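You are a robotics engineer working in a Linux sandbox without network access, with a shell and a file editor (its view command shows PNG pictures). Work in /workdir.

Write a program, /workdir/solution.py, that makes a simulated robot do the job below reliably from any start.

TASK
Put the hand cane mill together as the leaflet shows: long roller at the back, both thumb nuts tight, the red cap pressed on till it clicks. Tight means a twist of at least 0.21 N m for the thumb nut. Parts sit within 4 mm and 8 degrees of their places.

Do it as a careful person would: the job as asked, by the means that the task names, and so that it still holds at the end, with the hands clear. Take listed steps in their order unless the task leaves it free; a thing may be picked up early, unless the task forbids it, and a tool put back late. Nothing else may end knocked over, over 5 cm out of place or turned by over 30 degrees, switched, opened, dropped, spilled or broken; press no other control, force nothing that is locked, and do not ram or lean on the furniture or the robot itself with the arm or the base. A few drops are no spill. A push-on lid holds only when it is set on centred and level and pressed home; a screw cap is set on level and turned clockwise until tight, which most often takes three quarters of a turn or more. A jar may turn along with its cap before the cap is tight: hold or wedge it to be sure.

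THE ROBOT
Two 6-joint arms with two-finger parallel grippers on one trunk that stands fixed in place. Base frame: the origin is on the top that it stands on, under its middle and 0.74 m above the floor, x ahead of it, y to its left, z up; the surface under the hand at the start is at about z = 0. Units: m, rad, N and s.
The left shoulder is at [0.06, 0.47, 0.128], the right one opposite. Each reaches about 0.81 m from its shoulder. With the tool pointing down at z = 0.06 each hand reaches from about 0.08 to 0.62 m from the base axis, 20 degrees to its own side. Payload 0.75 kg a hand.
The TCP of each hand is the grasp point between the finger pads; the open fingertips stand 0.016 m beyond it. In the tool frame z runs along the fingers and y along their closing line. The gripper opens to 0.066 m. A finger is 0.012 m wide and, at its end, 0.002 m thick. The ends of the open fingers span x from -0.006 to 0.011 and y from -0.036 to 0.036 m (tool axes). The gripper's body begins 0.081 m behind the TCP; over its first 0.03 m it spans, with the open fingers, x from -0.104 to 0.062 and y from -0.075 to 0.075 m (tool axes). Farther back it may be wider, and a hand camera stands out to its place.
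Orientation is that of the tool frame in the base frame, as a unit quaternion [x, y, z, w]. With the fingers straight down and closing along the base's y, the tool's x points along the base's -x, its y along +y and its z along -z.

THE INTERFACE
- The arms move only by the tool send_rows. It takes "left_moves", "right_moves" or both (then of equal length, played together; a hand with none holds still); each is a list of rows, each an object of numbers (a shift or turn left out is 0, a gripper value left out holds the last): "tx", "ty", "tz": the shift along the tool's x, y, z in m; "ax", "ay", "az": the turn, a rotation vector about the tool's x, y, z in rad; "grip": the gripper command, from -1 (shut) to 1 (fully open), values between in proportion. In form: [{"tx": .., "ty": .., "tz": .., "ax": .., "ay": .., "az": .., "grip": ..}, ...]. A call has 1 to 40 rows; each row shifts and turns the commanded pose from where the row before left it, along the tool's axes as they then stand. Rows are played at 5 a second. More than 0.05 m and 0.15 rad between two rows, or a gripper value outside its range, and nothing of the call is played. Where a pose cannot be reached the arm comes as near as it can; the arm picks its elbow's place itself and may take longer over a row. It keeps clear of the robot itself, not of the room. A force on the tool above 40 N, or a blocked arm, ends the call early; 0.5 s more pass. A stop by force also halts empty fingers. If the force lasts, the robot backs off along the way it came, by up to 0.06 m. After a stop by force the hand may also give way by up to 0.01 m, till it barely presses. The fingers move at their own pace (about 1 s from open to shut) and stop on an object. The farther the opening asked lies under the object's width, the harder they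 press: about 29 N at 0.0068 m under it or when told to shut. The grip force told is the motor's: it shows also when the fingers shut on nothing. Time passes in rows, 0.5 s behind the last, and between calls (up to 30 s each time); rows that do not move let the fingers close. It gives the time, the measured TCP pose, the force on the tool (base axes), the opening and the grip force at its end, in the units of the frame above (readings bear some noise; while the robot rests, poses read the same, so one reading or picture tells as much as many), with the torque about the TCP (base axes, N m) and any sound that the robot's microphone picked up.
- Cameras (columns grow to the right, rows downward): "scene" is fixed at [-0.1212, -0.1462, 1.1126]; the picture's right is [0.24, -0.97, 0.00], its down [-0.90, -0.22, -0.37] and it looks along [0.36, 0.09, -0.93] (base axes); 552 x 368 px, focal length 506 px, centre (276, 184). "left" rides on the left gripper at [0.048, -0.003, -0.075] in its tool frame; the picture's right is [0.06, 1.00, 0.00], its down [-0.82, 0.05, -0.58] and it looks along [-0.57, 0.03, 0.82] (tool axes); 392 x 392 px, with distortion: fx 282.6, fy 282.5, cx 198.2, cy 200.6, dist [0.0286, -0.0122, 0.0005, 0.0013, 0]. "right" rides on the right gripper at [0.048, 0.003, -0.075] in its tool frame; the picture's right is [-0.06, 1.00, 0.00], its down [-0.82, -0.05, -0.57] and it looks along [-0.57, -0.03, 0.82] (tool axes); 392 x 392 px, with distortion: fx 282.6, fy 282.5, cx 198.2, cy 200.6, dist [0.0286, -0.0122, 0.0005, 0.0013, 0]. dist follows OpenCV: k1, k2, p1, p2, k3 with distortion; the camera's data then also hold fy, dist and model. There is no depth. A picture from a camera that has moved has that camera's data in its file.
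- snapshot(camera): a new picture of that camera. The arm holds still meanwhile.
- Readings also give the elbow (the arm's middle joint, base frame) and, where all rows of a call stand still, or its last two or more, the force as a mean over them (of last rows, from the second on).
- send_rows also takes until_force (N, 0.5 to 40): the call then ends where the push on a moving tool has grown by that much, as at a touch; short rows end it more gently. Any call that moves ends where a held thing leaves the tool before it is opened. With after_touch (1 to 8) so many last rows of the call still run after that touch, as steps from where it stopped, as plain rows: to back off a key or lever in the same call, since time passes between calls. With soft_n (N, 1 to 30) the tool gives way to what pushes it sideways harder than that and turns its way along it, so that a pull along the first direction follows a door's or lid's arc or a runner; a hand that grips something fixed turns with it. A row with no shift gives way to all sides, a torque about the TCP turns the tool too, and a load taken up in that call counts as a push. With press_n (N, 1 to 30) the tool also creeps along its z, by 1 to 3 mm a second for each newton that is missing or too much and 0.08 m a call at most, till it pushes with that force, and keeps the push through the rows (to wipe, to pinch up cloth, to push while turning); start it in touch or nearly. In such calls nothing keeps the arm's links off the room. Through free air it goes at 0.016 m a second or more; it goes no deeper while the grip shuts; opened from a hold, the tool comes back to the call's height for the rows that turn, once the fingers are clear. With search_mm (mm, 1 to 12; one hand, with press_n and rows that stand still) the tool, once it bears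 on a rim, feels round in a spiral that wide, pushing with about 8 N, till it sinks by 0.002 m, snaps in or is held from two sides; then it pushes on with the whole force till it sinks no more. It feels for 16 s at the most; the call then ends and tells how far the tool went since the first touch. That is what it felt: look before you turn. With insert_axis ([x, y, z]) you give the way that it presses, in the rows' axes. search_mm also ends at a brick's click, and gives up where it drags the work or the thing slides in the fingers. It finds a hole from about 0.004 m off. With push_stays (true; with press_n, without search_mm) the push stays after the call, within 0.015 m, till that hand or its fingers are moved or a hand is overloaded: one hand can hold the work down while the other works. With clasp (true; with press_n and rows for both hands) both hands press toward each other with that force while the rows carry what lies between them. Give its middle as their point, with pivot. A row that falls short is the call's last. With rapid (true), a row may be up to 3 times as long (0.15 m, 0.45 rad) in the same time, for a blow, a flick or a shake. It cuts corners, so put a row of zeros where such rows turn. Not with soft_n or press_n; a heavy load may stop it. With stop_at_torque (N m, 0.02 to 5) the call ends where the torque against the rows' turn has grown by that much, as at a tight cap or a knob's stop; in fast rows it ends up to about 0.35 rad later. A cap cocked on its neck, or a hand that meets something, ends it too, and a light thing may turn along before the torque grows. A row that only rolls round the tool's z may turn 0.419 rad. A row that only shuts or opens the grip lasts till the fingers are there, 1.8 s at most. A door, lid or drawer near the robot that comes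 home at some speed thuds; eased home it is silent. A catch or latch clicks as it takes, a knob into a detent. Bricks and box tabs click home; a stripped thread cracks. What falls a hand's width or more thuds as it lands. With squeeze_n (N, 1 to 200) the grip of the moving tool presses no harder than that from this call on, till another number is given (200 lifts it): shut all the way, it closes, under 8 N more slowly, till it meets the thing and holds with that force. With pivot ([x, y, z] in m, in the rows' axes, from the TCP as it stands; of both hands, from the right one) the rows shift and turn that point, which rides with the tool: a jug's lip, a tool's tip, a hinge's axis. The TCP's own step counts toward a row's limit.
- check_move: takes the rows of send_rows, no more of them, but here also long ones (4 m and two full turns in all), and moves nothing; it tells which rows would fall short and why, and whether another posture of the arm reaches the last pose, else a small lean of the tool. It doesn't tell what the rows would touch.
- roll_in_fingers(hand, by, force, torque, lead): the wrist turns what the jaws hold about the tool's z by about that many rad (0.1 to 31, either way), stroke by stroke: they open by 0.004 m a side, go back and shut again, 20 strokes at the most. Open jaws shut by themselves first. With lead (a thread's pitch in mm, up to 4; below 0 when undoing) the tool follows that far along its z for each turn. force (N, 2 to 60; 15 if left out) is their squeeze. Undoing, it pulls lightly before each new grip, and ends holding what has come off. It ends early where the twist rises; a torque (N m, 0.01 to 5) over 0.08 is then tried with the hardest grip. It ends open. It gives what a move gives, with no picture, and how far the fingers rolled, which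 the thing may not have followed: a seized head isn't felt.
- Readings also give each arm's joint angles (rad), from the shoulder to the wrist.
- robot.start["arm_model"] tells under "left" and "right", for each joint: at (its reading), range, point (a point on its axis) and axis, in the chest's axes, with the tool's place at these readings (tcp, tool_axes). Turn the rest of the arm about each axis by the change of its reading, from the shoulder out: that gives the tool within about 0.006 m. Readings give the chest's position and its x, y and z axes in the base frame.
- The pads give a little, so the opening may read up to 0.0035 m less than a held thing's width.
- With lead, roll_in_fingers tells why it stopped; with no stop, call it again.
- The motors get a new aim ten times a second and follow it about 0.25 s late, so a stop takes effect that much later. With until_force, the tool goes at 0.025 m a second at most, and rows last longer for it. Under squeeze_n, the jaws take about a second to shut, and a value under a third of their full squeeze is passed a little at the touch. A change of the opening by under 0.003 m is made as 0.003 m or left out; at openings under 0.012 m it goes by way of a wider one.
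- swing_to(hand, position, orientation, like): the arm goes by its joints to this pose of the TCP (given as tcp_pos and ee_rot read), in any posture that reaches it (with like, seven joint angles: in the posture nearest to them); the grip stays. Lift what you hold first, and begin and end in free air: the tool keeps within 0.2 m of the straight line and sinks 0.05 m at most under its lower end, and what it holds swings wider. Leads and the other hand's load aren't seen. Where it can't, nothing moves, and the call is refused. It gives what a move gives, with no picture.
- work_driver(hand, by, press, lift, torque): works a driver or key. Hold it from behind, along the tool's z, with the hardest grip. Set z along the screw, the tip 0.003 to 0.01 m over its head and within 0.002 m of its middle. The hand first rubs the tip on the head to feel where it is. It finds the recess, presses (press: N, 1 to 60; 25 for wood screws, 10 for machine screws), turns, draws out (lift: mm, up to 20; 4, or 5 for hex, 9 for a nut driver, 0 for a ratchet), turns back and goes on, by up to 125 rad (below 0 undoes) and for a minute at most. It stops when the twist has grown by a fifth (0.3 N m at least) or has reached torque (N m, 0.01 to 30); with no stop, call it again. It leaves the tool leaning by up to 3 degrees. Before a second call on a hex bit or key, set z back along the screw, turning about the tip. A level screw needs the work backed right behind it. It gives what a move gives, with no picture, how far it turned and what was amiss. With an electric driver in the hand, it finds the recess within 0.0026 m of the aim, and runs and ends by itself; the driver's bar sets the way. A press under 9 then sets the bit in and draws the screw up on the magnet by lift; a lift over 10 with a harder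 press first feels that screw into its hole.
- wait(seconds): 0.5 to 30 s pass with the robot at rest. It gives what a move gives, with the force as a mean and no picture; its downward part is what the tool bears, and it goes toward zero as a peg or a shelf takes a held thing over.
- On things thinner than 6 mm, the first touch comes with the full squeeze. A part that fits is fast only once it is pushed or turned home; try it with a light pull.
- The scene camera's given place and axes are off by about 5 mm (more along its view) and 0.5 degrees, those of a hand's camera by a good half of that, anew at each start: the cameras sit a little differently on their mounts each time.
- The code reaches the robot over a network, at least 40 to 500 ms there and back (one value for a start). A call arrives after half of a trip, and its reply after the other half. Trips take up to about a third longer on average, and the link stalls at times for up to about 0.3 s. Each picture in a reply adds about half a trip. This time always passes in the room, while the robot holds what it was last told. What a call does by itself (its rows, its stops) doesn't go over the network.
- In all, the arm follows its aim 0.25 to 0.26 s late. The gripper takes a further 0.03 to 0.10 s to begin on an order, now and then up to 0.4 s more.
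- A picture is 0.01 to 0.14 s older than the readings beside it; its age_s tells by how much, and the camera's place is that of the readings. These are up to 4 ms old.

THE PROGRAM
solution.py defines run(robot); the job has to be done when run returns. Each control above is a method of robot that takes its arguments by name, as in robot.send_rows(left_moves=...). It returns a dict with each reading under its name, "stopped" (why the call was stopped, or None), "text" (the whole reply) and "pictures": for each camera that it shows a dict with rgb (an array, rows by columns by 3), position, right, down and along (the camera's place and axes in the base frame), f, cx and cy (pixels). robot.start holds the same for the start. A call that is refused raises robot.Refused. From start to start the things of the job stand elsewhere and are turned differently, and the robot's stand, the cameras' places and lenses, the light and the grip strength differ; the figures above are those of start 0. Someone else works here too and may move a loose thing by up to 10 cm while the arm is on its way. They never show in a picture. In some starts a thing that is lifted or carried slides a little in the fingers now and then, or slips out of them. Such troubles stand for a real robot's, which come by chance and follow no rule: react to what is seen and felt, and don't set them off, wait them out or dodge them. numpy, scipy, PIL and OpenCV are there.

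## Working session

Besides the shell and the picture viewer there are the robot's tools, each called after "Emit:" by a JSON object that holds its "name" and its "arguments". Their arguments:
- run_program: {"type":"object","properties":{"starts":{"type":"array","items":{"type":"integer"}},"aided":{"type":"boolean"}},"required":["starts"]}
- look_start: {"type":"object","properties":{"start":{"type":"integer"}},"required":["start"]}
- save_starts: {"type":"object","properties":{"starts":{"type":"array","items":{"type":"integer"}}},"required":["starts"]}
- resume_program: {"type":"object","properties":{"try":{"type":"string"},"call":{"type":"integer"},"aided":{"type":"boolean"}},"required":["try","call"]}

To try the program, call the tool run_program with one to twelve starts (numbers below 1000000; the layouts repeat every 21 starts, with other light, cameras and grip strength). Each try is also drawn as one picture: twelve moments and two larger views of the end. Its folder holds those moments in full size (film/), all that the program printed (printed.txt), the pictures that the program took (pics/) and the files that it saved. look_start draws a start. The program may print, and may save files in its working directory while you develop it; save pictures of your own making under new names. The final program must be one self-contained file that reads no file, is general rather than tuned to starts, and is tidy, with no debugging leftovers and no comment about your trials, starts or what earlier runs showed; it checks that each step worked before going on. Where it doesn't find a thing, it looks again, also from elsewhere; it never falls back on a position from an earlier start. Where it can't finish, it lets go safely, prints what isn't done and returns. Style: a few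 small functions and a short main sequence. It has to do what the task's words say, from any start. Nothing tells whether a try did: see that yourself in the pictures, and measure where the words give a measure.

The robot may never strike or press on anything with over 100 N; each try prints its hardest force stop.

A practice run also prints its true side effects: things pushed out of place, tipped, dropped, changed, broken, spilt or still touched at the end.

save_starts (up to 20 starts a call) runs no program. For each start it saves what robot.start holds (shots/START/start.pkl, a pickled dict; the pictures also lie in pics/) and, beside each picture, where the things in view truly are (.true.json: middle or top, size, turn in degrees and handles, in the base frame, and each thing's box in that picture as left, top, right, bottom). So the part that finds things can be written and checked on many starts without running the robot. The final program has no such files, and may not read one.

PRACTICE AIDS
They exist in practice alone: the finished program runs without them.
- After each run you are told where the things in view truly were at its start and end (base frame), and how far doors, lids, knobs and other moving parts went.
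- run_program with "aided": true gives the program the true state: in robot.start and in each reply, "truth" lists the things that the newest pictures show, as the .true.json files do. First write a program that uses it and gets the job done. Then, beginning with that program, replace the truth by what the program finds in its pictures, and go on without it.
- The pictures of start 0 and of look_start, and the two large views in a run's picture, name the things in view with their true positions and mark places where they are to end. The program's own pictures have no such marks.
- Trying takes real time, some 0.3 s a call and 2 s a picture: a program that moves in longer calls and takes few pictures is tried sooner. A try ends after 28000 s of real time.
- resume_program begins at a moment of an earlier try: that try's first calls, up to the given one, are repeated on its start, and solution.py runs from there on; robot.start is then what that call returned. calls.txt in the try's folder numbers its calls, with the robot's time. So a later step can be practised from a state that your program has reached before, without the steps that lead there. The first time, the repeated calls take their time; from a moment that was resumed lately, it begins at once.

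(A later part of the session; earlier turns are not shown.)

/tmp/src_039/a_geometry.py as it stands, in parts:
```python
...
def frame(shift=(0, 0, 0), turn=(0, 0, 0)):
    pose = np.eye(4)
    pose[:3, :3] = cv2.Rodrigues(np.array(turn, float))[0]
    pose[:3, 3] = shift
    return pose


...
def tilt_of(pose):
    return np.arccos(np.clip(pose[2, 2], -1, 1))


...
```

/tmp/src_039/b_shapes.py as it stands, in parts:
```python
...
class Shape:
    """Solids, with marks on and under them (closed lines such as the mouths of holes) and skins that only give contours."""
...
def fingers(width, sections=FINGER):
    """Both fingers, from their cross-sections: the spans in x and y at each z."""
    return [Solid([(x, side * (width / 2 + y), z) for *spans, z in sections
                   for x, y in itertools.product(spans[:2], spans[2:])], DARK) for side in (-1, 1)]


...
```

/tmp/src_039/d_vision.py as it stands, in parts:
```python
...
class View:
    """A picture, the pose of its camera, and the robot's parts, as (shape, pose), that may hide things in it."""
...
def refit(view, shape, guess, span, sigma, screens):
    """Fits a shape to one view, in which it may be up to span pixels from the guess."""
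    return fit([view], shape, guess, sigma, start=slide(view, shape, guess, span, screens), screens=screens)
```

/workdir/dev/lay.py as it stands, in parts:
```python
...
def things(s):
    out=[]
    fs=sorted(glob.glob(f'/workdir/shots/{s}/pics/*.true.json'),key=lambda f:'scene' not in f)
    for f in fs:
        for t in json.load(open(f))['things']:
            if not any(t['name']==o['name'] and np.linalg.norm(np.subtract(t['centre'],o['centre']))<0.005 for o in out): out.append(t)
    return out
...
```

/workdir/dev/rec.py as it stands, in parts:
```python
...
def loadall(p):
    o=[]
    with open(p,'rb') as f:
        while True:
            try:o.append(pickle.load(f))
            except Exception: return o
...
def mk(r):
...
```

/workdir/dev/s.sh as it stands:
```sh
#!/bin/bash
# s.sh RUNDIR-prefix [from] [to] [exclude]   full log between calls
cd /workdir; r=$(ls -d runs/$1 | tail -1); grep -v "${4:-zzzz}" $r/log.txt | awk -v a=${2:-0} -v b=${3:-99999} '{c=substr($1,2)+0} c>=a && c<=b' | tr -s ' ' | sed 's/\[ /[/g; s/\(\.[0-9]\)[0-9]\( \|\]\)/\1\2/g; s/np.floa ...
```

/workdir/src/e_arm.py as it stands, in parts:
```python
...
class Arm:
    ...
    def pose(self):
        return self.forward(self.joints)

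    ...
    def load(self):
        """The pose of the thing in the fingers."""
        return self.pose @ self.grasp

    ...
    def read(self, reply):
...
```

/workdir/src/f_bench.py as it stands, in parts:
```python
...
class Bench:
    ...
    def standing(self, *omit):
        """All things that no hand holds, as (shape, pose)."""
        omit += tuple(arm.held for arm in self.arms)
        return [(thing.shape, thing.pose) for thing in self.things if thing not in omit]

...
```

View /tmp/a1.png

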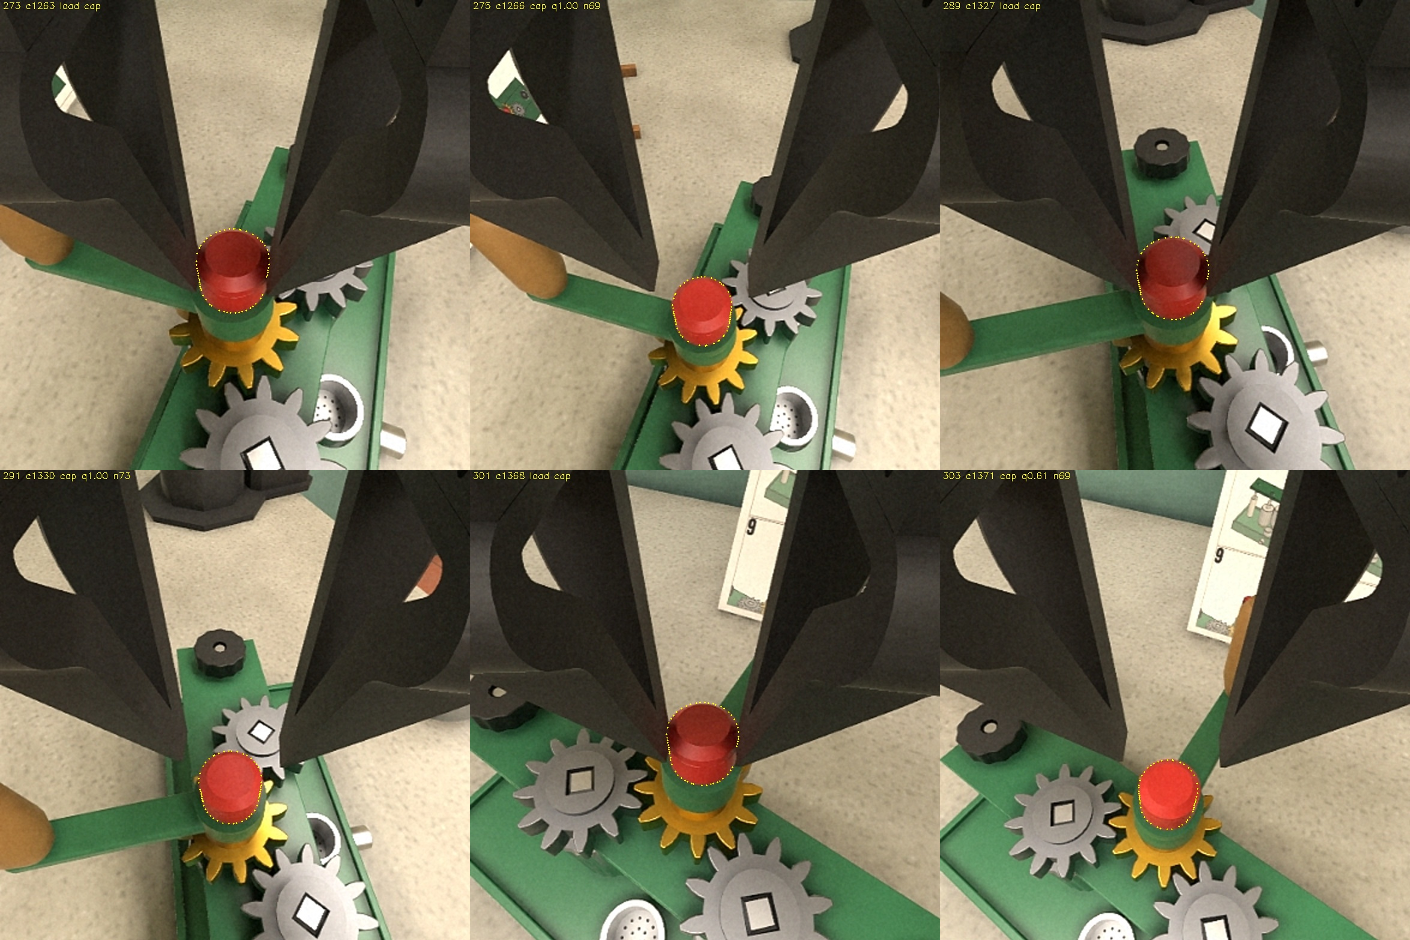

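View /tmp/a.png

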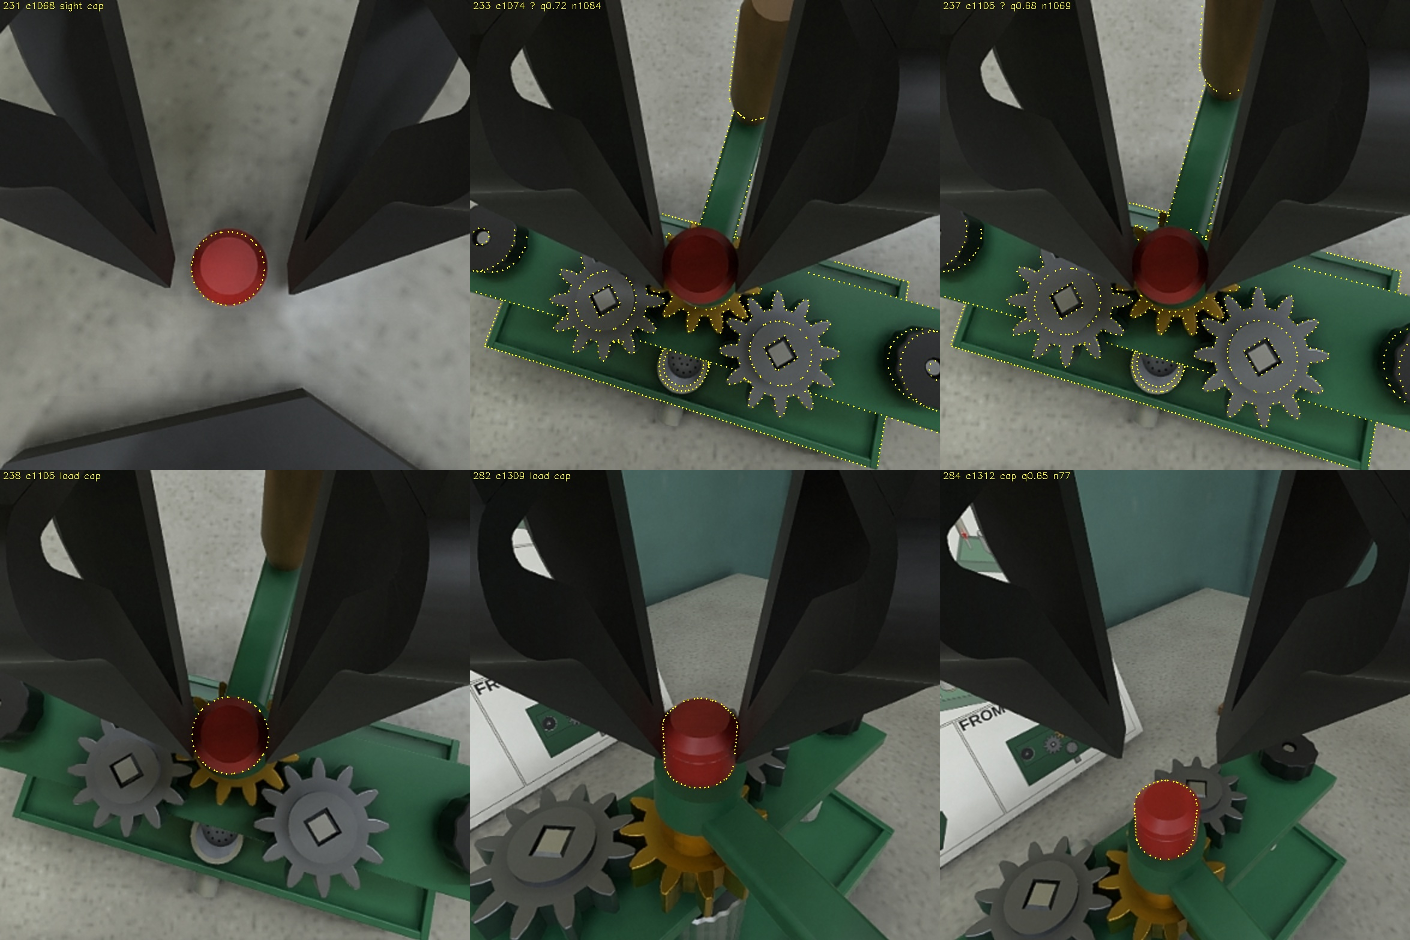

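```bash
cd /workdir; python3 - <<'E'
import json,glob
seen={}
for f in sorted(glob.glob('shots/*/pics/*scene.true.json'))[:25]:
    d=json.load(open(f)); L=d['things'] if isinstance(d,dict) else d
    for t in L:
        if t['tilt']<3: seen.setdefault(t['name'],set()).add((tuple(t['size']),round(t['centre'][2],3)))
for k,v in seen.items(): print(k,sorted(v)[:5])
E
grep -h "LOAD cap" runs/04[01]_*/log.txt | awk '{print $NF}' | sort -n | uniq -c | tail -20; for n in nut bush cup spacer 'drive gear' gear crank plate 'short roller'; do echo $n; grep -h "LOAD $n " runs/041_*/log.txt | awk '{print $NF}' | sort -n | awk '{a[NR]=$1} END{print a[int(NR*.1)+1],a[int(NR/2)],a[int(NR*.9)]}'; done; cat src/b_shapes.py src/d_vision.py
```

```text
mill foot [((0.27, 0.138, 0.121), 0.061)]
bush [((0.032, 0.032, 0.022), 0.011)]
long roller [((0.044, 0.044, 0.139), 0.07), ((0.044, 0.044, 0.139), 0.077)]
short roller [((0.044, 0.044, 0.104), 0.052), ((0.044, 0.044, 0.104), 0.059)]
gear [((0.052, 0.052, 0.015), 0.008)]
spacer [((0.022, 0.022, 0.069), 0.034)]
strainer cup [((0.032, 0.032, 0.03), 0.015)]
bearing plate [((0.246, 0.054, 0.008), 0.018)]
crank [((0.101, 0.028, 0.063), 0.032)]
thumb nut [((0.032, 0.032, 0.016), 0.008)]
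drive gear [((0.052, 0.052, 0.024), 0.012)]
crank cap [((0.022, 0.022, 0.017), 0.009)]
     28 20.4
     14 20.5
      5 20.6
     25 20.7
      9 20.8
      8 20.9
      4 21.0
     24 21.1
nut
29.9 30.3 30.8
bush
30.2 30.4 31.0
cup
30.4 30.7 31.1
spacer
19.9 20.7 20.8
drive gear
24.8 25.0 25.4
gear
51.6 51.7 51.9
crank
26.5 26.6 26.7
plate
53.4 53.6 53.7
short roller
9.4 9.5 9.6


# ---------------------------------------------------------------- shapes

ANY, DARK, LIGHT, GREEN, BRASS, RED, UNSEEN = range(7)
COLOUR_STEPS = np.array([[0, 0, 0], [-.58, -.58, -.58], [.58, .58, .58], [-1, 1.2, -.2], [.8, .4, -1.2],
                         [1.2, -.8, -.4]], np.float32)


def bounds(points):
    middle = (points.min(0) + points.max(0)) / 2
    return middle, norm(points - middle, axis=1).max()


class Solid:
    """A convex body. Its cue tells how its colour differs from what lies behind it."""

    def __init__(self, points, cue=ANY):
        self.points, self.cue = np.array(points, float), cue
        hull = ConvexHull(self.points)
        self.planes = np.unique(hull.equations.round(5), axis=0)
        faces, edges = hull.equations[:, :3], []
        for i, k in itertools.product(range(len(faces)), range(3)):
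            j = hull.neighbors[i, k]
            if j > i and faces[i] @ faces[j] < 0.9999:
                a, b = self.points[np.delete(hull.simplices[i], k)]
                forward = np.cross(faces[i], faces[j]) @ (b - a) > 0
                edges.append([a, b, faces[i], faces[j]] if forward else [b, a, faces[i], faces[j]])
        self.edges = np.array(edges)
        self.middle, self.radius = bounds(self.points)

    def moved(self, pose):
        twin = copy.copy(self)
        twin.points, twin.middle, twin.planes = apply(pose, self.points), apply(pose, self.middle), self.planes @ inv(pose)
        twin.edges = self.edges @ pose[:3, :3].T + np.outer([1, 1, 0, 0], pose[:3, 3])
        return twin

    def contour(self, eye):
        """The edges that bound the body as seen from the eye, all running the same way round."""
        front = ((eye - self.edges[:, :1]) * self.edges[:, 2:]).sum(2) > 0
        return np.concatenate([self.edges[front[:, 0] & ~front[:, 1], :2],
                               self.edges[front[:, 1] & ~front[:, 0], 1::-1]])

    def hides(self, eye, points, pad):
        rate = self.planes[:, :3] @ (points - eye).T + 1e-9
        cross = (pad - self.planes @ np.r_[eye, 1])[:, None] / rate
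        return np.where(rate < 0, cross, 0).max(0).clip(0) < np.where(rate > 0, cross, 1).min(0).clip(None, 1)

    def distance(self, points):
        return (self.planes[:, :3] @ points.T + self.planes[:, 3:]).max(0)


class Shape:
    """Solids, with marks on and under them (closed lines such as the mouths of holes) and skins that only give contours."""

    def __init__(self, *solids, marks=(), under=(), skins=()):
        self.solids, self.marks, self.under, self.skins = solids, marks, under, skins
        self.drawn = [solid for solid in (*solids, *skins) if solid.cue != UNSEEN]
        self.points = np.vstack([solid.points for solid in solids])
        self.middle, self.radius = bounds(self.points)
        self.height, self.core = self.points[:, 2].max(), max(solids, key=lambda solid: solid.radius).middle

    @cached_property
    def cloud(self):
        """Points along all edges, a few millimetres apart."""
        points = np.vstack([np.linspace(a, b, int(norm(b - a) / 4) + 2)
                            for solid in self.solids for a, b in solid.edges[:, :2]])
        return points[np.unique(np.round(points / 3), axis=0, return_index=True)[1]]

    def hides(self, eye, points, pad):
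        hidden, rays = np.zeros(len(points), bool), unit(points - eye)
        for solid in self.solids:
            ahead = solid.middle - eye
            near = ~hidden & (ahead @ ahead - (rays @ ahead) ** 2 < (solid.radius + 1) ** 2)
            if near.any():
                hidden[near] = solid.hides(eye, points[near], pad)
        return hidden

    def distance(self, points):
        return np.min([solid.distance(points) for solid in self.solids], 0)

    def outline(self, eye, step):
        """Points on the edges that show from the eye, with their directions and cues."""
        lines = [(solid.contour(eye), solid.cue) for solid in self.drawn]
        solid_count = sum(len(ends) for ends, _ in lines)
        lines += [(np.stack([loop, np.roll(loop, -1, 0)], 1), cue) for loop, cue in (*self.marks, *self.under * int(eye[2] < 0))]
        ends = np.concatenate([ends for ends, _ in lines])
        cues = np.concatenate([np.full(len(ends), cue) for ends, cue in lines])
        run = ends[:, 1] - ends[:, 0]
        reached = np.cumsum(norm(run, axis=1))
        marks = np.arange(step / 2, reached[-1], step)
        i = np.searchsorted(reached, marks)
        along = unit(run[i])
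        points = ends[i, 1] - along * (reached[i] - marks)[:, None]
        beside = points + 0.2 * unit(np.cross(points - eye, along))
        inner = (i < solid_count) & self.hides(eye, 3 * beside - 2 * eye, 0)
        shown = ~self.hides(eye, np.where((i < solid_count)[:, None], beside, points), -0.1)
        return points[shown], along[shown], np.where(inner, ANY, cues[i])[shown]


def merged(parts):
    """One shape made of several, given as (shape, pose)."""
    return Shape(*[solid.moved(pose) for shape, pose in parts for solid in shape.solids],
                 marks=[(apply(pose, loop), cue) for shape, pose in parts for loop, cue in shape.marks],
                 skins=[skin.moved(pose) for shape, pose in parts for skin in shape.skins])


def resting(shape, attitude, spot):
    """The pose, turned like the attitude, in which a shape has its core over a spot and its lowest point as high."""
    under = np.r_[apply(attitude, shape.core)[:2], apply(attitude, shape.points)[:, 2].min()]
    return frame(spot - under) @ attitude


def end_for_end(shape, pose):
    return pose @ frame(shape.core, (0, np.pi, 0)) @ frame(-shape.core)


def circle(radius, z, x=0, y=0, sides=40):
    angles = np.arange(sides) * 2 * np.pi / sides
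    return np.c_[x + radius * np.cos(angles), y + radius * np.sin(angles), np.full(sides, z)]


def square(side, z):
    return np.array([[1, 1, 0], [-1, 1, 0], [-1, -1, 0], [1, -1, 0]]) * side / 2 + [0, 0, z]


def rod(*rings, at=(0, 0), cue=ANY):
    """A round body through rings given as (radius, height)."""
    return Solid(np.vstack([circle(radius, z, *at) for radius, z in rings]), cue)


def box(xs, ys, zs, cue=ANY):
    return Solid(list(itertools.product(xs, ys, zs)), cue)


FINGER = [(-1.7, 8.2, -0.06, 1.65, 16.1), (-14.8, 15.4, 3.6, 17.6, -20), (-26, 21, 6.6, 32, -50), (-16, 16, 9, 38, -81)]


def fingers(width, sections=FINGER):
    """Both fingers, from their cross-sections: the spans in x and y at each z."""
    return [Solid([(x, side * (width / 2 + y), z) for *spans, z in sections
                   for x, y in itertools.product(spans[:2], spans[2:])], DARK) for side in (-1, 1)]


HAND_BODY = (box((-30, 30), (-75, 75), (-108, -81)), box((30, 62), (-13, 13), (-100, -72)),
             box((-114, -30), (-23, 23), (-142, -98)), box((-42, 25), (-35, 35), (-235, -108)))
UPPER_ARM = Shape(box((-25, 30), (-35, 35), (130, 330)), box((-25, 90), (-45, 45), (265, 335)))
FOREARM = Shape(box((-28, 28), (-40, 40), (0, 320)))


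@lru_cache
def hand(width):
    return Shape(*fingers(width), *HAND_BODY)


def clearance(movers, obstacles):
    """The least distance between two sets of (shape, pose), up to 30; the table counts too."""
    least, middles = 30, np.array([apply(place, other.middle) for other, place in obstacles])
    for shape, pose in movers:
        corners, back = apply(pose, shape.points), inv(pose)
        least = min(least, corners[:, 2].min() + 8)
        for (other, place), apart in zip(obstacles, shape.distance(apply(back, middles))):
            if apart < other.radius + least and other.distance(apply(inv(place) @ pose, [shape.middle]))[0] < shape.radius + least:
                least = min(least, shape.distance(apply(back @ place, other.cloud)).min(),
                            other.distance(apply(inv(place), corners)).min())
    return least


# ---------------------------------------------------------------- fitting shapes to pictures

FAINT = 0.06
Fit = namedtuple('Fit', 'pose quality count')


def camera_pose(picture):
    axes = np.array([picture['right'], picture['down'], picture['along']]).T
    return frame(np.array(picture['position']) * 1000, Rotation.from_matrix(axes).as_rotvec())


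class View:
    """A picture, the pose of its camera, and the robot's parts, as (shape, pose), that may hide things in it."""

    def __init__(self, picture, camera, screens=()):
        self.image = picture['rgb'].astype(np.uint8)
        self.size = np.array(self.image.shape[1::-1])
        self.focal = np.array([picture['f'], picture.get('fy', picture['f'])])
        self.centre = np.array([picture['cx'], picture['cy']]) - 0.5
        self.dist = np.array(picture.get('dist', np.zeros(5)), float)
        self.camera, self.screens = camera, [(shape, inv(camera) @ pose) for shape, pose in screens]
        self.arm = self.angles = self.blur = self.field = None

    def pixels(self, points):
        local = apply(inv(self.camera), points)
        x, y = np.moveaxis(local[..., :2] / np.maximum(local[..., 2:], 1), -1, 0)
        r2, (k1, k2, p1, p2, _) = np.minimum(x * x + y * y, 1.5), self.dist
        gain = 1 + k1 * r2 + k2 * r2 * r2
        return np.stack([x * gain + 2 * p1 * x * y + p2 * (r2 + 2 * x * x),
                         y * gain + 2 * p2 * x * y + p1 * (r2 + 2 * y * y)], -1) * self.focal + self.centre

    def rays(self, pixels):
        flat = cv2.undistortPoints(((np.reshape(pixels, (-1, 1, 2)) - self.centre) / self.focal), np.eye(3), self.dist)
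        return unit(np.c_[flat[:, 0], np.ones(len(flat))] @ self.camera[:3, :3].T)

    def frames(self, points):
        pixels = self.pixels(points)
        return ((pixels > 2) & (pixels < self.size - 3)).all(1) & (apply(inv(self.camera), points)[:, 2] > 20)

    def sees(self, points, screens=()):
        eye, seen = self.camera[:3, 3], self.frames(points)
        for shape, pose in [*[(shape, self.camera @ pose) for shape, pose in self.screens], *screens]:
            back = inv(pose)
            seen[seen] = ~shape.hides(apply(back, eye), apply(back, points[seen] + 2 * unit(eye - points[seen])), 0.7)
        return seen

    def outline(self, shape, pose, spacing):
        """The shape's edge points, so many pixels apart: places, inward directions, inward pixel normals, cues."""
        eye = self.camera[:3, 3]
        points, along, cues = shape.outline(apply(inv(pose), eye), spacing * norm(apply(pose, shape.middle) - eye) / self.focal[0])
        points, along = apply(pose, points), along @ pose[:3, :3].T
        normals = unit(self.pixels(points + 0.1 * along) - self.pixels(points))[:, ::-1] * [1, -1]
        return points, unit(np.cross(along, points - eye)), normals, cues

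    def edges(self, shape, pose, screens=(), spacing=3):
        """The part of the outline that shows: places, inward directions, pixels, inward pixel normals, cues."""
        points, inward, normals, cues = self.outline(shape, pose, spacing)
        seen = self.sees(points, screens)
        return points[seen], inward[seen], self.pixels(points[seen]), normals[seen], cues[seen]

    def sample(self, pixels):
        pixels = pixels.astype(np.float32)
        return cv2.remap(self.image, pixels[..., 0], pixels[..., 1], cv2.INTER_LINEAR, borderMode=cv2.BORDER_REPLICATE) / np.float32(255)

    def softened(self, blur):
        return cv2.GaussianBlur(self.image / np.float32(255), (0, 0), blur)

    def contrast(self, pixels, normals, cues, span):
        """The colour step of the right kind at each offset along the normals."""
        line = pixels[:, None] + np.arange(-span - 2, span + 3)[:, None] * normals[:, None]
        side = (normals[:, ::-1] * [1, -1])[:, None]
        colours = sum(self.sample(line + k * side) for k in (-1, 0, 1)) / 3
        steps = (colours[:, 2:] - colours[:, :-2]) / (colours.mean((1, 2)) + 0.1)[:, None, None]
        return np.where(cues[:, None] > 0, (steps * COLOUR_STEPS[cues][:, None]).sum(2).clip(0), norm(steps, axis=2))

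    def clear_of(self, screens):
        """1 at the pixels that are well clear of the robot's parts and the screens, else 0."""
        pixels = np.mgrid[:self.size[1]:3, :self.size[0]:3][::-1].transpose(1, 2, 0) + 1.0
        far = self.camera[:3, 3] + 2000 * self.rays(pixels.clip(3, self.size - 4))
        return cv2.erode(cv2.resize(np.uint8(self.sees(far, screens)).reshape(pixels.shape[:2]), self.size), np.ones((7, 7)))

    @cached_property
    def free(self):
        return self.clear_of(())

    def without(self, screens):
        """The same view with no edges where the screens are."""
        twin = copy.copy(self)
        twin.free, twin.blur = self.clear_of(screens), None
        return twin

    def directions(self, blur):
        """For each pixel and cue, the direction of the edge there as x and y; without a cue, its angle is doubled."""
        if blur != self.blur:
            soft = np.log(self.softened(0.8) + 0.06)
            steps = cv2.Sobel(soft, -1, 1, 0, scale=0.25) + 1j * cv2.Sobel(soft, -1, 0, 1, scale=0.25)
            signed = steps @ unit(COLOUR_STEPS[1:]).T
            energy = length(abs(steps))[..., None] ** 2
            layers = np.dstack([(steps ** 2).sum(2, keepdims=True) / (energy + FAINT ** 2),
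                                signed * abs(signed) / (0.93 * abs(signed) ** 2 + 0.07 * energy + FAINT ** 2)])
            layers = cv2.GaussianBlur((layers * self.free[..., None]).astype(np.complex64).view(np.float32), (0, 0), blur)
            layers[[0, -1]] = layers[:, [0, -1]] = 0
            self.blur, self.field = blur, (127 * layers).astype(np.int8).reshape(*layers.shape[:2], -1, 2)
        return self.field

    def support(self, pixels, normals, cues, blur):
        """Up to 1 where the picture has edges of the given kinds and directions; about 0 on chance ones."""
        x, y = np.moveaxis(np.clip(pixels + 0.5, 0, self.size - 1).astype(int), -1, 0)
        wanted = (normals @ [1, 1j]) ** np.where(cues > 0, 1, 2) / 127
        found = self.directions(blur)[y, x, cues]
        return found[..., 0] * wanted.real + found[..., 1] * wanted.imag

    @cached_property
    def tints(self):
        """For each of the tints, the pixels that have it, with small holes filled."""
        soft = np.log(self.softened(1.3) + 0.03)
        return {tint: cv2.morphologyEx(np.uint8(soft @ COLOUR_STEPS[tint] > least) * self.free, cv2.MORPH_CLOSE, np.ones((19, 19)))
                for tint, least in ((GREEN, 0.25), (BRASS, 0.45), (RED, 0.9))}

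    def nearest_edges(self, pixels, normals, cues, span):
        """Offsets of the likeliest edges along the normals, and weights from 0 to 1."""
        contrast = self.contrast(pixels, normals, cues, span)
        a, b, c = contrast[:, :-2], contrast[:, 1:-1], contrast[:, 2:]
        offsets = np.arange(-span, span + 1) + np.clip(0.5 * (a - c) / np.minimum(a - 2 * b + c, -1e-6), -0.5, 0.5)
        strength = b * ((b >= a) & (b > c))
        best = np.arange(len(b)), (np.sqrt(strength) * np.exp(-0.8 * (offsets / span) ** 2)).argmax(1)
        return offsets[best], np.clip((strength[best] - 0.04) / 0.1, 0, 1)


def search(view, shape, pose, moves, count, screens=()):
    """The poses, among moves @ pose, at which the shape's outline meets the most edges."""
    points, _, _, normals, cues = view.edges(shape, pose, screens, 5)
    if len(points) < 8:
        return [pose]
    moved = points @ moves[:, :3, :3].transpose(0, 2, 1) + moves[:, None, :3, 3]
    scores = view.support(view.pixels(moved), normals, cues, 1).mean(1)
    return moves[np.argsort(-scores)[:count]] @ pose


def slide(view, shape, pose, span, screens=()):
    """Shifts the pose across the picture to where its outline meets the most edges."""
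    points, _, pixels, normals, cues = view.edges(shape, pose, screens, 4)
    if len(points) < 10:
        return pose
    reach = int(1.42 * span) + 1
    support = cv2.GaussianBlur(np.tanh(5 * view.contrast(pixels, normals, cues, reach)), (7, 1), 1)
    shifts = np.mgrid[-span:span + 1, -span:span + 1].reshape(2, -1).T
    columns = np.round(normals @ shifts.T).astype(int) + reach + 1
    score = np.take_along_axis(support, columns, 1).mean(0) - 0.03 * (norm(shifts, axis=1) / span) ** 2
    was, now = view.rays([pixels.mean(0), pixels.mean(0) + shifts[score.argmax()]])
    return frame((now - was) * norm(points.mean(0) - view.camera[:3, 3])) @ pose


def fit(views, shape, guess, sigma, about=None, start=None, spans=(5, 3, 2, 2), screens=()):
    """Fits a shape's edges to the views. The guess holds within sigma (three shifts and turns of frame about)."""
    about = frame(guess[:3, 3]) if about is None else about
    grip, pose = inv(guess) @ about, guess if start is None else start
    prior = np.diag(1 / np.array(sigma, float) ** 2)
    for span in spans:
        here, rows = pose @ grip, []
        for view in views:
            points, inward, pixels, normals, cues = view.edges(shape, pose, screens)
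            if len(points):
                offsets, weights = view.nearest_edges(pixels, normals, cues, span)
                gain = ((view.pixels(points + 0.1 * inward) - pixels) * normals).sum(1) / 0.1
                pull = gain[:, None] * inward @ here[:3, :3]
                rows.append(np.c_[pull, np.cross(apply(inv(here), points), pull), offsets, weights, 0.6 + 0.2 * abs(gain)])
        if sum(map(len, rows)) < 10:
            return Fit(pose, 0, 0)
        rows, step = np.vstack(rows), np.zeros(6)
        slopes, (offsets, weights, slack) = rows[:, :6], rows[:, 6:].T
        for scale in np.array([0.6, 0.35, 0.25, 0.25]) * span:
            trust = 0.25 * weights / (scale + (offsets - slopes @ step) ** 2 / scale) ** 2
            step = np.linalg.solve(slopes.T @ (trust[:, None] * slopes) + prior,
                                   slopes.T @ (trust * offsets) - prior @ gap(about, here))
        pose = here @ nudge(step) @ inv(grip)
    return Fit(pose, np.mean(weights * (abs(offsets - slopes @ step) < slack)), len(rows))


def refit(view, shape, guess, span, sigma, screens):
    """Fits a shape to one view, in which it may be up to span pixels from the guess."""
    return fit([view], shape, guess, sigma, start=slide(view, shape, guess, span, screens), screens=screens)
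```

```bash
cd /workdir/dev; cat rec.py | head -60; cat > capcal.py <<'E'
from rec import *
import itertools
R=[]
for run in sorted(glob.glob('/workdir/runs/04[01]_*')):
    if not os.path.exists(run+'/views.pkl'): continue
    V=[v for v in loadall(run+'/views.pkl') if v['kind']=='sight' and v['things'][v['thing']]['name']=='cap']
    R+=[(run,v) for v in V[:3]]
print(len(R))
views=[]
for run,v in R:
    d,cam=v['view']; view=View(d,cam,[(Shape(*fingers(v['width'])),v['pose'])])
    P=v['things'][v['thing']]['pose']
    if tilt_of(P)<.2: views.append((view,frame(P[:3,3]*[1,1,0]),tilt_of(v['pose'])))
print(len(views))
for r,zc,rt in [(10,14,7.5)]+list(itertools.product((10.7,11),(12,13,14,15),(7.5,8.3,9))):
    sh=Shape(rod((r,0),(r,zc),(rt,17),cue=RED))
    F=[refit(w,sh,P,8,(5,5,5,.005,.005,.01),()) for w,P,_ in views]
    z=np.array([f.pose[2,3] for f in F]); print(r,zc,rt,'q',np.mean([f.quality for f in F]).round(3),'z',np.median(z).round(2),z.std().round(2))
E
export OMP_NUM_THREADS=1 OPENBLAS_NUM_THREADS=1; time python3 capcal.py
```

```text
from lib import *
def loadall(p):
    o=[]
    with open(p,'rb') as f:
        while True:
            try:o.append(pickle.load(f))
            except Exception: return o
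class Fake:
    class Refused(Exception): pass
def mk(r):
    v=View(*r['view'],[(Shape(*fingers(r['width'])),r['pose'])])
    b=Bench.__new__(Bench); b.things=[]
    for d in r['things']: t=Thing(d['name'],d['pose']); vars(t).update(d); b.things.append(t)
    b.arms=[]
    for s in('left','right'):
        a=Arm.__new__(Arm); a.side=s; a.shoulder=np.array([60,470 if s=='left' else -470,128]); a.zero=a.drift=np.zeros(6); a.held=None; a.width=66; a.mishaps=[]
        a.angles=a.solve(frame((270,540*np.sign(a.shoulder[1]),310))@tool_axes(0,0)); b.arms.append(a)
    a=b.arms[r['side']=='right']; a.angles=a.solve(r['pose']); a.width=r['width']; a.grasp=r['grasp']; a.first_grasp=r['first']; a.mount=inv(r['pose'])@v.camera
    a.held=None if r['held'] is None else b.things[r['held']]; a.look=lambda:v
    return b,a,v
45
45
10 14 7.5 q 0.882 z 3.85 2.56
10.7 12 7.5 q 0.898 z 0.95 1.33
10.7 12 8.3 q 0.85 z 0.71 1.67
10.7 12 9 q 0.818 z 0.66 1.65
10.7 13 7.5 q 0.94 z 0.11 1.05
10.7 13 8.3 q 0.885 z 0.06 1.16
10.7 13 9 q 0.828 z 0.12 1.4
10.7 14 7.5 q 0.941 z -1.07 1.0
10.7 14 8.3 q 0.94 z -1.21 0.99
10.7 14 9 q 0.859 z -0.92 1.09
10.7 15 7.5 q 0.894 z -1.95 1.15
10.7 15 8.3 q 0.907 z -2.22 1.03
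10.7 15 9 q 0.882 z -2.13 0.98
11 12 7.5 q 0.891 z -1.28 0.99
11 12 8.3 q 0.875 z -1.92 1.12
11 12 9 q 0.836 z -1.91 1.24
11 13 7.5 q 0.938 z -1.99 1.1
11 13 8.3 q 0.929 z -2.68 0.92
11 13 9 q 0.865 z -2.65 1.02
11 14 7.5 q 0.934 z -3.51 1.29
11 14 8.3 q 0.943 z -3.66 1.06
11 14 9 q 0.898 z -3.77 1.0
11 15 7.5 q 0.89 z -4.81 1.57
11 15 8.3 q 0.899 z -4.8 1.35
11 15 9 q 0.916 z -4.84 1.13
real	0m8.969s
user	0m7.641s
sys	0m1.234s
```

```bash
cd /workdir/dev; python3 - <<'E'
s=open('capcal.py').read()
s=s[:s.index('for r,zc,rt in')]+'''
for r,zc,rt,b in itertools.product((10.7,10.85),(12.5,13,13.5),(7.3,7.7,8.1),(0.01,0.8)):
    sh=Shape(rod((r-b,0),(r,b),(r,zc),(rt,17),cue=RED))
    F=[refit(w,sh,P,8,(5,5,5,.005,.005,.01),()) for w,P,_ in views]
    z=np.array([f.pose[2,3] for f in F]); print(r,zc,rt,b,'q',np.mean([f.quality for f in F]).round(3),'z',np.median(z).round(2),z.std().round(2))
'''
open('capcal.py','w').write(s)
E
export OMP_NUM_THREADS=1 OPENBLAS_NUM_THREADS=1; python3 capcal.py | sort -k6 -r | head -16
```

```text
10.85 13.5 8.1 0.01 q 0.949 z -1.97 0.95
10.7 13.5 7.7 0.01 q 0.947 z -0.48 0.99
10.7 13.5 8.1 0.8 q 0.946 z -0.16 1.01
10.85 13.5 7.7 0.01 q 0.945 z -1.82 0.95
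10.7 13.5 7.3 0.01 q 0.945 z -0.41 0.99
10.85 13.5 8.1 0.8 q 0.942 z -1.63 0.96
10.7 13 7.3 0.01 q 0.941 z 0.25 1.02
10.7 13.5 7.7 0.8 q 0.941 z -0.18 1.02
10.7 13.5 7.3 0.8 q 0.941 z -0.16 1.07
10.85 13.5 7.3 0.01 q 0.94 z -1.63 1.03
10.85 13 7.3 0.01 q 0.94 z -1.19 0.99
10.7 13 7.7 0.01 q 0.939 z 0.1 1.08
10.85 13 7.7 0.01 q 0.939 z -1.31 0.95
10.85 13.5 7.7 0.8 q 0.935 z -1.2 1.07
10.7 13 7.3 0.8 q 0.934 z 0.57 1.06
10.85 13.5 7.3 0.8 q 0.934 z -1.11 1.19
```

```bash
cd /workdir/dev; cat > allcal.py <<'E'
from rec import *
D={}
for run in sorted(glob.glob('/workdir/runs/04[01]_*')):
    if not os.path.exists(run+'/views.pkl'): continue
    for v in loadall(run+'/views.pkl'):
        if v['kind']!='sight': continue
        t=v['things'][v['thing']]; P=t['pose']
        if tilt_of(P)>.2 or P[2,3]>20 or len(D.get(t['name'],[]))>70: continue
        b,a,view=mk(v); th=b.things[v['thing']]
        f=refit(view,th.shape,P,8,(5,5,5,.005,.005,.01),b.standing(th))
        D.setdefault(t['name'],[]).append((f.quality,f.pose[2,3],P[2,3]))
for k,v in D.items():
    v=np.array(v); print(k,len(v),'q',v[:,0].mean().round(2),'z',np.percentile(v[:,1],[10,50,90]).round(1),'used',np.percentile(v[:,2],[10,50,90]).round(1))
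E
export OMP_NUM_THREADS=1 OPENBLAS_NUM_THREADS=1; time python3 allcal.py
```

```text
cup 48 q 0.75 z [-3.6 -2.2 -0.4] used [-2.8 -2.  -0.3]
bush 71 q 0.85 z [-4.3 -3.6 -1.7] used [-3.8 -3.  -1.5]
short roller 71 q 0.66 z [-3.7 -1.7  1.8] used [-3.1 -1.3  1.6]
long roller 54 q 0.64 z [-3.5 -1.1  3.6] used [-2.3 -0.8  4.6]
spacer 71 q 0.82 z [-4.4 -3.  -1.5] used [-3.8 -2.5 -1.3]
plate 51 q 0.9 z [10.1 11.  13.5] used [10.1 11.  13.5]
nut 71 q 0.82 z [-2.4 -1.5 -0.6] used [-2.3 -1.2 -0.3]
drive gear 52 q 0.91 z [-2.1 -1.3 -0.3] used [-2.  -1.1 -0.3]
gear 71 q 0.81 z [-1.9 -0.8  0.1] used [-1.7 -0.7  0.1]
crank 48 q 0.8 z [-3.7 -2.7 -1.7] used [-3.3 -2.2 -1.6]
cap 71 q 0.86 z [0.6 3.9 7.8] used [-1.9  0.6  6.4]
real	0m15.421s
user	0m15.040s
sys	0m0.322s
```

```bash
cd /workdir; W=160 dev/s.sh 041_start43 925 980 ' at \[' ; W=160 dev/s.sh 041_start50 890 1010 ' at \['
```

```text
c932 #209 MILL 0.6 628 [0.6 -0.1 -0.1 -0.1 -0.2 0.1]
c932 #209 LOAD crank 0.7 [0.2 -0.0 -0.3 0.0 -0.4 0.2] 26.7
c932 #210 SEEN [-0.8 0.0 0.5 0.3 0.4 -0.3]
c932 #210 PECK crank [0. 0.] IN [0.0 0.8 0.5] T(-1 59 165) t1
c935 #211 MILL 0.7 617 [-0.0 -0.5 -0.3 0.0 0.1 -0.0]
c935 #212 RESULT crank 0.7 [-0.3 -0.0 0.9 -1.6 -0.0 -0.3 ] [([0.1, 60.4, 163.0], 90, 4)]
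c935 #212 ===== cap t1898 cpu207
c935 #212 PLAN cap left 15.8 lean 36 [324.3 407.6 8.5 ]
c939 #212 SIGHT cap 0.5 57 [-0.0 -1.7 0.1]
c942 #213 SIGHT cap 0.5 70 [-0.0 0.4 0.0]
c944 #214 SIGHT cap 0.6 83 [-0.0 -0.1 0.2]
c944 #215 miss [0.9 0.8 0.3 0.0 -0.2 -0.1]
c947 #215 LOAD cap 0.8 [0.8 -0.1 -2.1 0.0 -1.4 0.4] 21.0
c950 #217 MILL 0.6 875 [0.0 -1.4 -0.1 -0.2 -0.0 -0.1]
c950 #217 alt 0.3 0.8 [2.3 -0.1 -5.9 0.0 8.7 0.2]
c950 #217 LOAD cap 0.8 [2.1 -0.0 -3.9 -0.0 10.1 -0.0] 21.0
c950 #218 SEEN [2.7 0.1 34.1 2.9 10.3 0.7]
c950 #218 TROUBLE the cap has shifted too far in the fingers
c953 #218 LOAD cap 0.7 [0.0 -0. -0.1 0. 0.0 0.0] 21.0
c957 #219 LOAD cap 1.0 [-0.7 -0.0 2.0 -0. -0.4 -0.1] 21.0
c964 #220 SIGHT cap 1.0 66 [-0.9 4.4 2.2]
c964 #221 ===== cap t1978 cpu210
c964 #221 PLAN cap left 15.1 lean 24 [58.3 184. 16.8]
c967 #221 SIGHT cap 0.7 62 [1.3 6.8 -0.7]
c970 #222 SIGHT cap 0.6 79 [0.2 1.4 -1.2 ]
c972 #223 SIGHT cap 0.6 86 [-0.1 0.0 -1.4]
c974 #224 miss [-1.0 0.8 -0.3 -0.2 -0.1 0.0]
c977 #225 TROUBLE the cap left the fingers
c894 #198 MILL 0.6 823 [0.0 0.1 -0.2 -0.0 -0.0 -0.0]
c894 #198 LOAD crank 0.9 [-0.0 -0.0 0.1 -0. 0.2 0.0] 26.5
c894 #199 SEEN [-0.7 0.7 0.5 -0.2 -2.4 -0.0]
c894 #199 PECK crank [0. 0.] IN [0.7 0.8 0.5] T(-2 60 165) t3
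c897 #200 MILL 0.7 867 [-0.2 -0.1 -0.1 0.0 0.0 0.0]
c897 #201 RESULT crank 0.8 [0.0 0.1 0.3 -1.3 0.4 0.4] [([0.3, 60.5, 163.0], 90, 4)]
c897 #201 ===== cap t1657 cpu211
c897 #201 PLAN cap left 15.9 lean 36 [197.3 301.1 8.5 ]
c902 #201 SIGHT cap 0.4 57 [-0.0 -0.1 0.2 ]
c905 #202 SIGHT cap 0.4 71 [-0. -0.0 0.2]
c907 #203 SIGHT cap 0.5 86 [0.0 0.1 0.1]
c907 #204 miss [0.9 0.4 -0.6 0.0 -0.0 -0.1]
c910 #204 alt 0.5 1.0 [2.8 -0.0 -4.1 -0.1 -0.0 -0.6]
c910 #204 LOAD cap 1.0 [2.4 -0.1 -4.8 -0.1 1.5 -0.6] 20.7
c913 #206 MILL 0.7 936 [-0.2 1.7 1.1 0.8 -0.5 -0.1]
c913 #206 LOAD cap 1.0 [0.2 -0.1 -1.0 0.0 -1.3 0.4 ] 20.7
c913 #207 SEEN [-1.0 0.9 24.1 -1.2 -1.8 -0.0]
c913 #207 TROUBLE the cap has shifted too far in the fingers
c916 #207 LOAD cap 0.8 [-0.0 0. 0.1 0. 0.0 -0.0] 20.7
c920 #208 LOAD cap 1.0 [0.1 0.1 0.4 -0.1 2.2 -1.0] 20.7
c935 #209 SIGHT cap 1.0 67 [0.1 -0.6 2.3]
c935 #210 ===== cap t1751 cpu214
c935 #210 PLAN cap left 15.2 lean 36 [59.8 179.6 17.3]
c939 #210 SIGHT cap 0.9 45 [-5.4 8.3 -1.6]
c939 #211 PLAN cap left 15.3 lean 36 [54.4 187.9 15.6]
c942 #211 SIGHT cap 0.8 61 [0.0 0.0 -0.7]
c945 #212 SIGHT cap 0.6 80 [-0.0 0.0 -1.2]
c947 #213 SIGHT cap 0.5 86 [0.2 0.1 -1.7 ]
c948 #214 miss [0.6 1.0 -0.4 -0.1 0.0 0.4 ]
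c951 #215 TROUBLE the cap left the fingers
c964 #215 CANDIDATE 5.8 [61.8 171.9 8.5 ] 0
c972 #219 EXAMINE cap [61.8 171.9 8.5 ] 0.7 142 [62.0 171.3 6.0] 5
c972 #219 ===== cap t1842 cpu218
c972 #219 PLAN cap right 15.2 lean 24 [62.0 171.3 6.0]
c977 #219 SIGHT cap 0.3 63 [-2.4 1.3 0.3]
c977 #220 TROUBLE the cap is not where it should be
c990 #220 CANDIDATE 5.3 [62. 171.8 8.5 ] 0
c998 #224 EXAMINE cap [62. 171.8 8.5 ] 0.7 142 [62.2 171.1 6.0] 5
c998 #224 ===== cap t1926 cpu222
c998 #224 PLAN cap right 14.9 lean 24 [62.2 171.1 6.0]
c1003 #224 SIGHT cap 0.3 40 [-2.0 -0.3 0.0]
c1003 #225 TROUBLE the cap is not where it should be
```

```bash
cd /workdir; grep -n "===== nut" runs/041_start39/log.txt | head; W=200 dev/s.sh 041_start39 0 99999 ' at \[' | awk '/===== nut/{f=1} f' | head -120
```

```text
495:c564 #128 ===== nut t1103 cpu113
544:c716 #150 ===== nut t1473 cpu131
c564 #128 ===== nut t1103 cpu113
c564 #128 PLAN nut right 6.9 lean 0 [327.3 -269.5 11. ]
c567 #128 SIGHT nut 0.9 154 [-0.4 -0.5 -0.0]
c570 #129 SIGHT nut 0.7 197 [-0.1 -0.2 -0.4]
c572 #130 SIGHT nut 0.7 226 [0.2 0.1 -0.3]
c573 #131 miss [0.0 -0.3 0.5 -0.0 0.0 -0.2 ]
c576 #131 LOAD nut 0.7 [0.0 0.0 0.4 -0.0 0.5 0.1] 29.8
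c578 #133 MILL 0.9 217 [1.7 0.6 1.4 1.0 -0.1 0.0]
c578 #133 LOAD nut 0.6 [-0.0 -0.0 0.0 -0.0 -0.4 -0.0] 29.8
c578 #134 SEEN [-3.1 -1.0 24.8 0.1 -1.5 0.2]
c581 #135 MILL 0.9 206 [-0.0 -0.1 0.2 -0. -0.0 -0.0]
c581 #135 LOAD nut 0.6 [0.0 -0.0 -0.0 -0.0 -0.1 0.1] 29.8
c581 #136 SEEN [-0.4 0.1 15.9 -0.0 -0.2 -0.1]
c590 #137 MILL 0.9 200 [-0.2 0.6 -0.7 0.2 0.0 0.0]
c590 #137 LOAD nut 0.6 [0.2 -0.0 -0.3 0.0 0.1 0.0] 29.8
c590 #138 SEEN [-1.7 0.3 8.7 -0.1 -0.1 0.4]
c590 #138 PECK nut [0. 0.] IN [-1.4 -0.6 8.8] T(-105 11 122) t0
c590 #138 RANGE -2.7 2.75
c593 #138 stroke 2.7 True 0.0 [0.7 2. 2.9] [([-104.7, 11.2, 122.0], 246, 0)]
c598 #138 stroke 8.2 True 0.0 [2.1 4.7 0.2] [([-104.7, 11.2, 121.0], 292, 0)]
c603 #138 stroke 13.7 True 0.0 [1.1 3.4 0.3] [([-104.7, 11.2, 120.0], 338, 0)]
c608 #138 stroke 19.1 True 0.0 [-0.1 -0.5 -0.7] [([-104.7, 11.2, 119.0], 25, 0)]
c613 #138 stroke 24.6 True 0.0 [-0.6 -1.7 -1.8] [([-104.7, 11.2, 117.0], 69, 0)]
c618 #138 stroke 28.0 True 0.0 [1.7 3.4 1.2] [([-104.7, 11.2, 117.0], 236, 0)]
c624 #138 stroke 33.5 True 0.0 [0.1 1.2 -0.5] [([-104.7, 11.2, 116.0], 281, 0)]
c630 #138 ROBOT send_rows stopped in row 11 (right hand): the torque grew by the amount asked; the commanded pose is now the measured one
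c631 #138 stroke 38.3 False 0.0 [1.1 0.8 0.2] [([-104.7, 11.2, 115.0], 37, 0)]
c650 #138 TIGHTEN [0.0 0.0 0.0 -0.0 0. 0. 0.0 0. 0.0 0.0 0.0 0.0 0. 0. ]
c652 #138 stroke 43.1 True 0.0 [-1. -1.4 -0.5] [([-105.0, 10.0, 115.0], 37, 0)]
c658 #138 stroke 48.6 True 0.0 [-0.4 -0.8 0.7] [([-105.0, 10.0, 115.0], 36, 0)]
c664 #138 stroke 54.1 True 0.0 [-1.1 -3.2 0.6] [([-105.0, 10.0, 115.0], 35, 0)]
c670 #138 stroke 59.6 True 0.0 [-1.1 -0.7 0.8] [([-105.0, 10.0, 115.0], 35, 0)]
c674 #138 TROUBLE the nut does not get tight
c687 #138 CANDIDATE 4.3 [223.7 39.6 122.9 ] 90
c697 #142 EXAMINE nut [223.7 39.6 122.9 ] 0.2 265 [217.8 46.2 106.6] 27
c697 #142 CANDIDATE 3.6 [317.8 -30.4 45.9 ] 90
c707 #146 EXAMINE nut [317.8 -30.4 45.9 ] 0.2 212 [306.3 -30.8 32.5] 47
c707 #146 CANDIDATE 3.4 [290.2 -59.5 15.9 ] 90
c716 #150 EXAMINE nut [290.2 -59.5 15.9 ] 0.4 99 [285.7 -51.3 -2.1 ] 37
c716 #150 ===== nut t1473 cpu131
c716 #150 TROUBLE no way to take the nut to its place
c727 #150 CANDIDATE 4.7 [309.2 -37.2 41. ] 0
c736 #154 EXAMINE nut [309.2 -37.2 41. ] 0.2 269 [318.8 -27.7 27.5] 66
c736 #154 CANDIDATE 4.4 [291.0 -62.2 15.9 ] 90
c745 #158 EXAMINE nut [291.0 -62.2 15.9 ] 0.3 116 [291.2 -52.9 -1.6] 7
c745 #158 CANDIDATE 4.3 [346.2 1.3 11. ] 0
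c754 #158 FAR True [4.0 -2.2 6.6]
c755 #162 EXAMINE nut [346.2 1.3 11. ] 0.2 400 [359.2 12.0 -2.3] 86
c758 #162 FAR True [-1.3 -4.5 -5.7]
c802 #162 CANDIDATE 4.7 [410.9 -329.4 15.9 ] 90
c810 #166 EXAMINE nut [410.9 -329.4 15.9 ] 0.3 346 [420.0 -332.7 1.4 ] 134
c810 #166 CANDIDATE 4.4 [402.1 -246.7 15.9 ] 90
c818 #170 EXAMINE nut [402.1 -246.7 15.9 ] 0.3 375 [411.6 -244.3 1.1] 92
c818 #170 CANDIDATE 4.3 [396.1 -390.9 11. ] 0
c827 #174 EXAMINE nut [396.1 -390.9 11. ] 0.2 327 [400.8 -392.2 4.1 ] 40
c874 #174 CANDIDATE 6.4 [437.9 -247.1 15.9 ] 90
c882 #178 EXAMINE nut [437.9 -247.1 15.9 ] 0.3 364 [445.3 -245.3 2.4] 94
c882 #178 CANDIDATE 5.2 [437.1 -399.1 15.9 ] 90
c891 #182 EXAMINE nut [437.1 -399.1 15.9 ] 0.3 371 [434.7 -397.1 3.2] 79
c891 #182 CANDIDATE 5.0 [413.1 -305.8 15.9 ] 90
c899 #186 EXAMINE nut [413.1 -305.8 15.9 ] 0.2 399 [416.3 -307.6 8.3] 113
c946 #186 CANDIDATE 5.1 [410.5 -350.1 15.9 ] 90
c955 #190 EXAMINE nut [410.5 -350.1 15.9 ] 0.3 386 [419.3 -340.1 2.3] 32
c955 #190 CANDIDATE 4.5 [474.4 -719.0 15.9 ] 90
c957 #190 FAR True [-4.4 -5.8 -1.2]
c964 #194 EXAMINE nut [474.4 -719.0 15.9 ] 0.2 427 [467.1 -726.2 8.1] 90
c964 #194 CANDIDATE 4.1 [532.7 170.9 45.9 ] 90
c974 #198 EXAMINE nut [532.7 170.9 45.9 ] 0.2 374 [532.5 170.1 39.4] 94
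c975 #198 END 2250.1 292.648985678 332 MB
```

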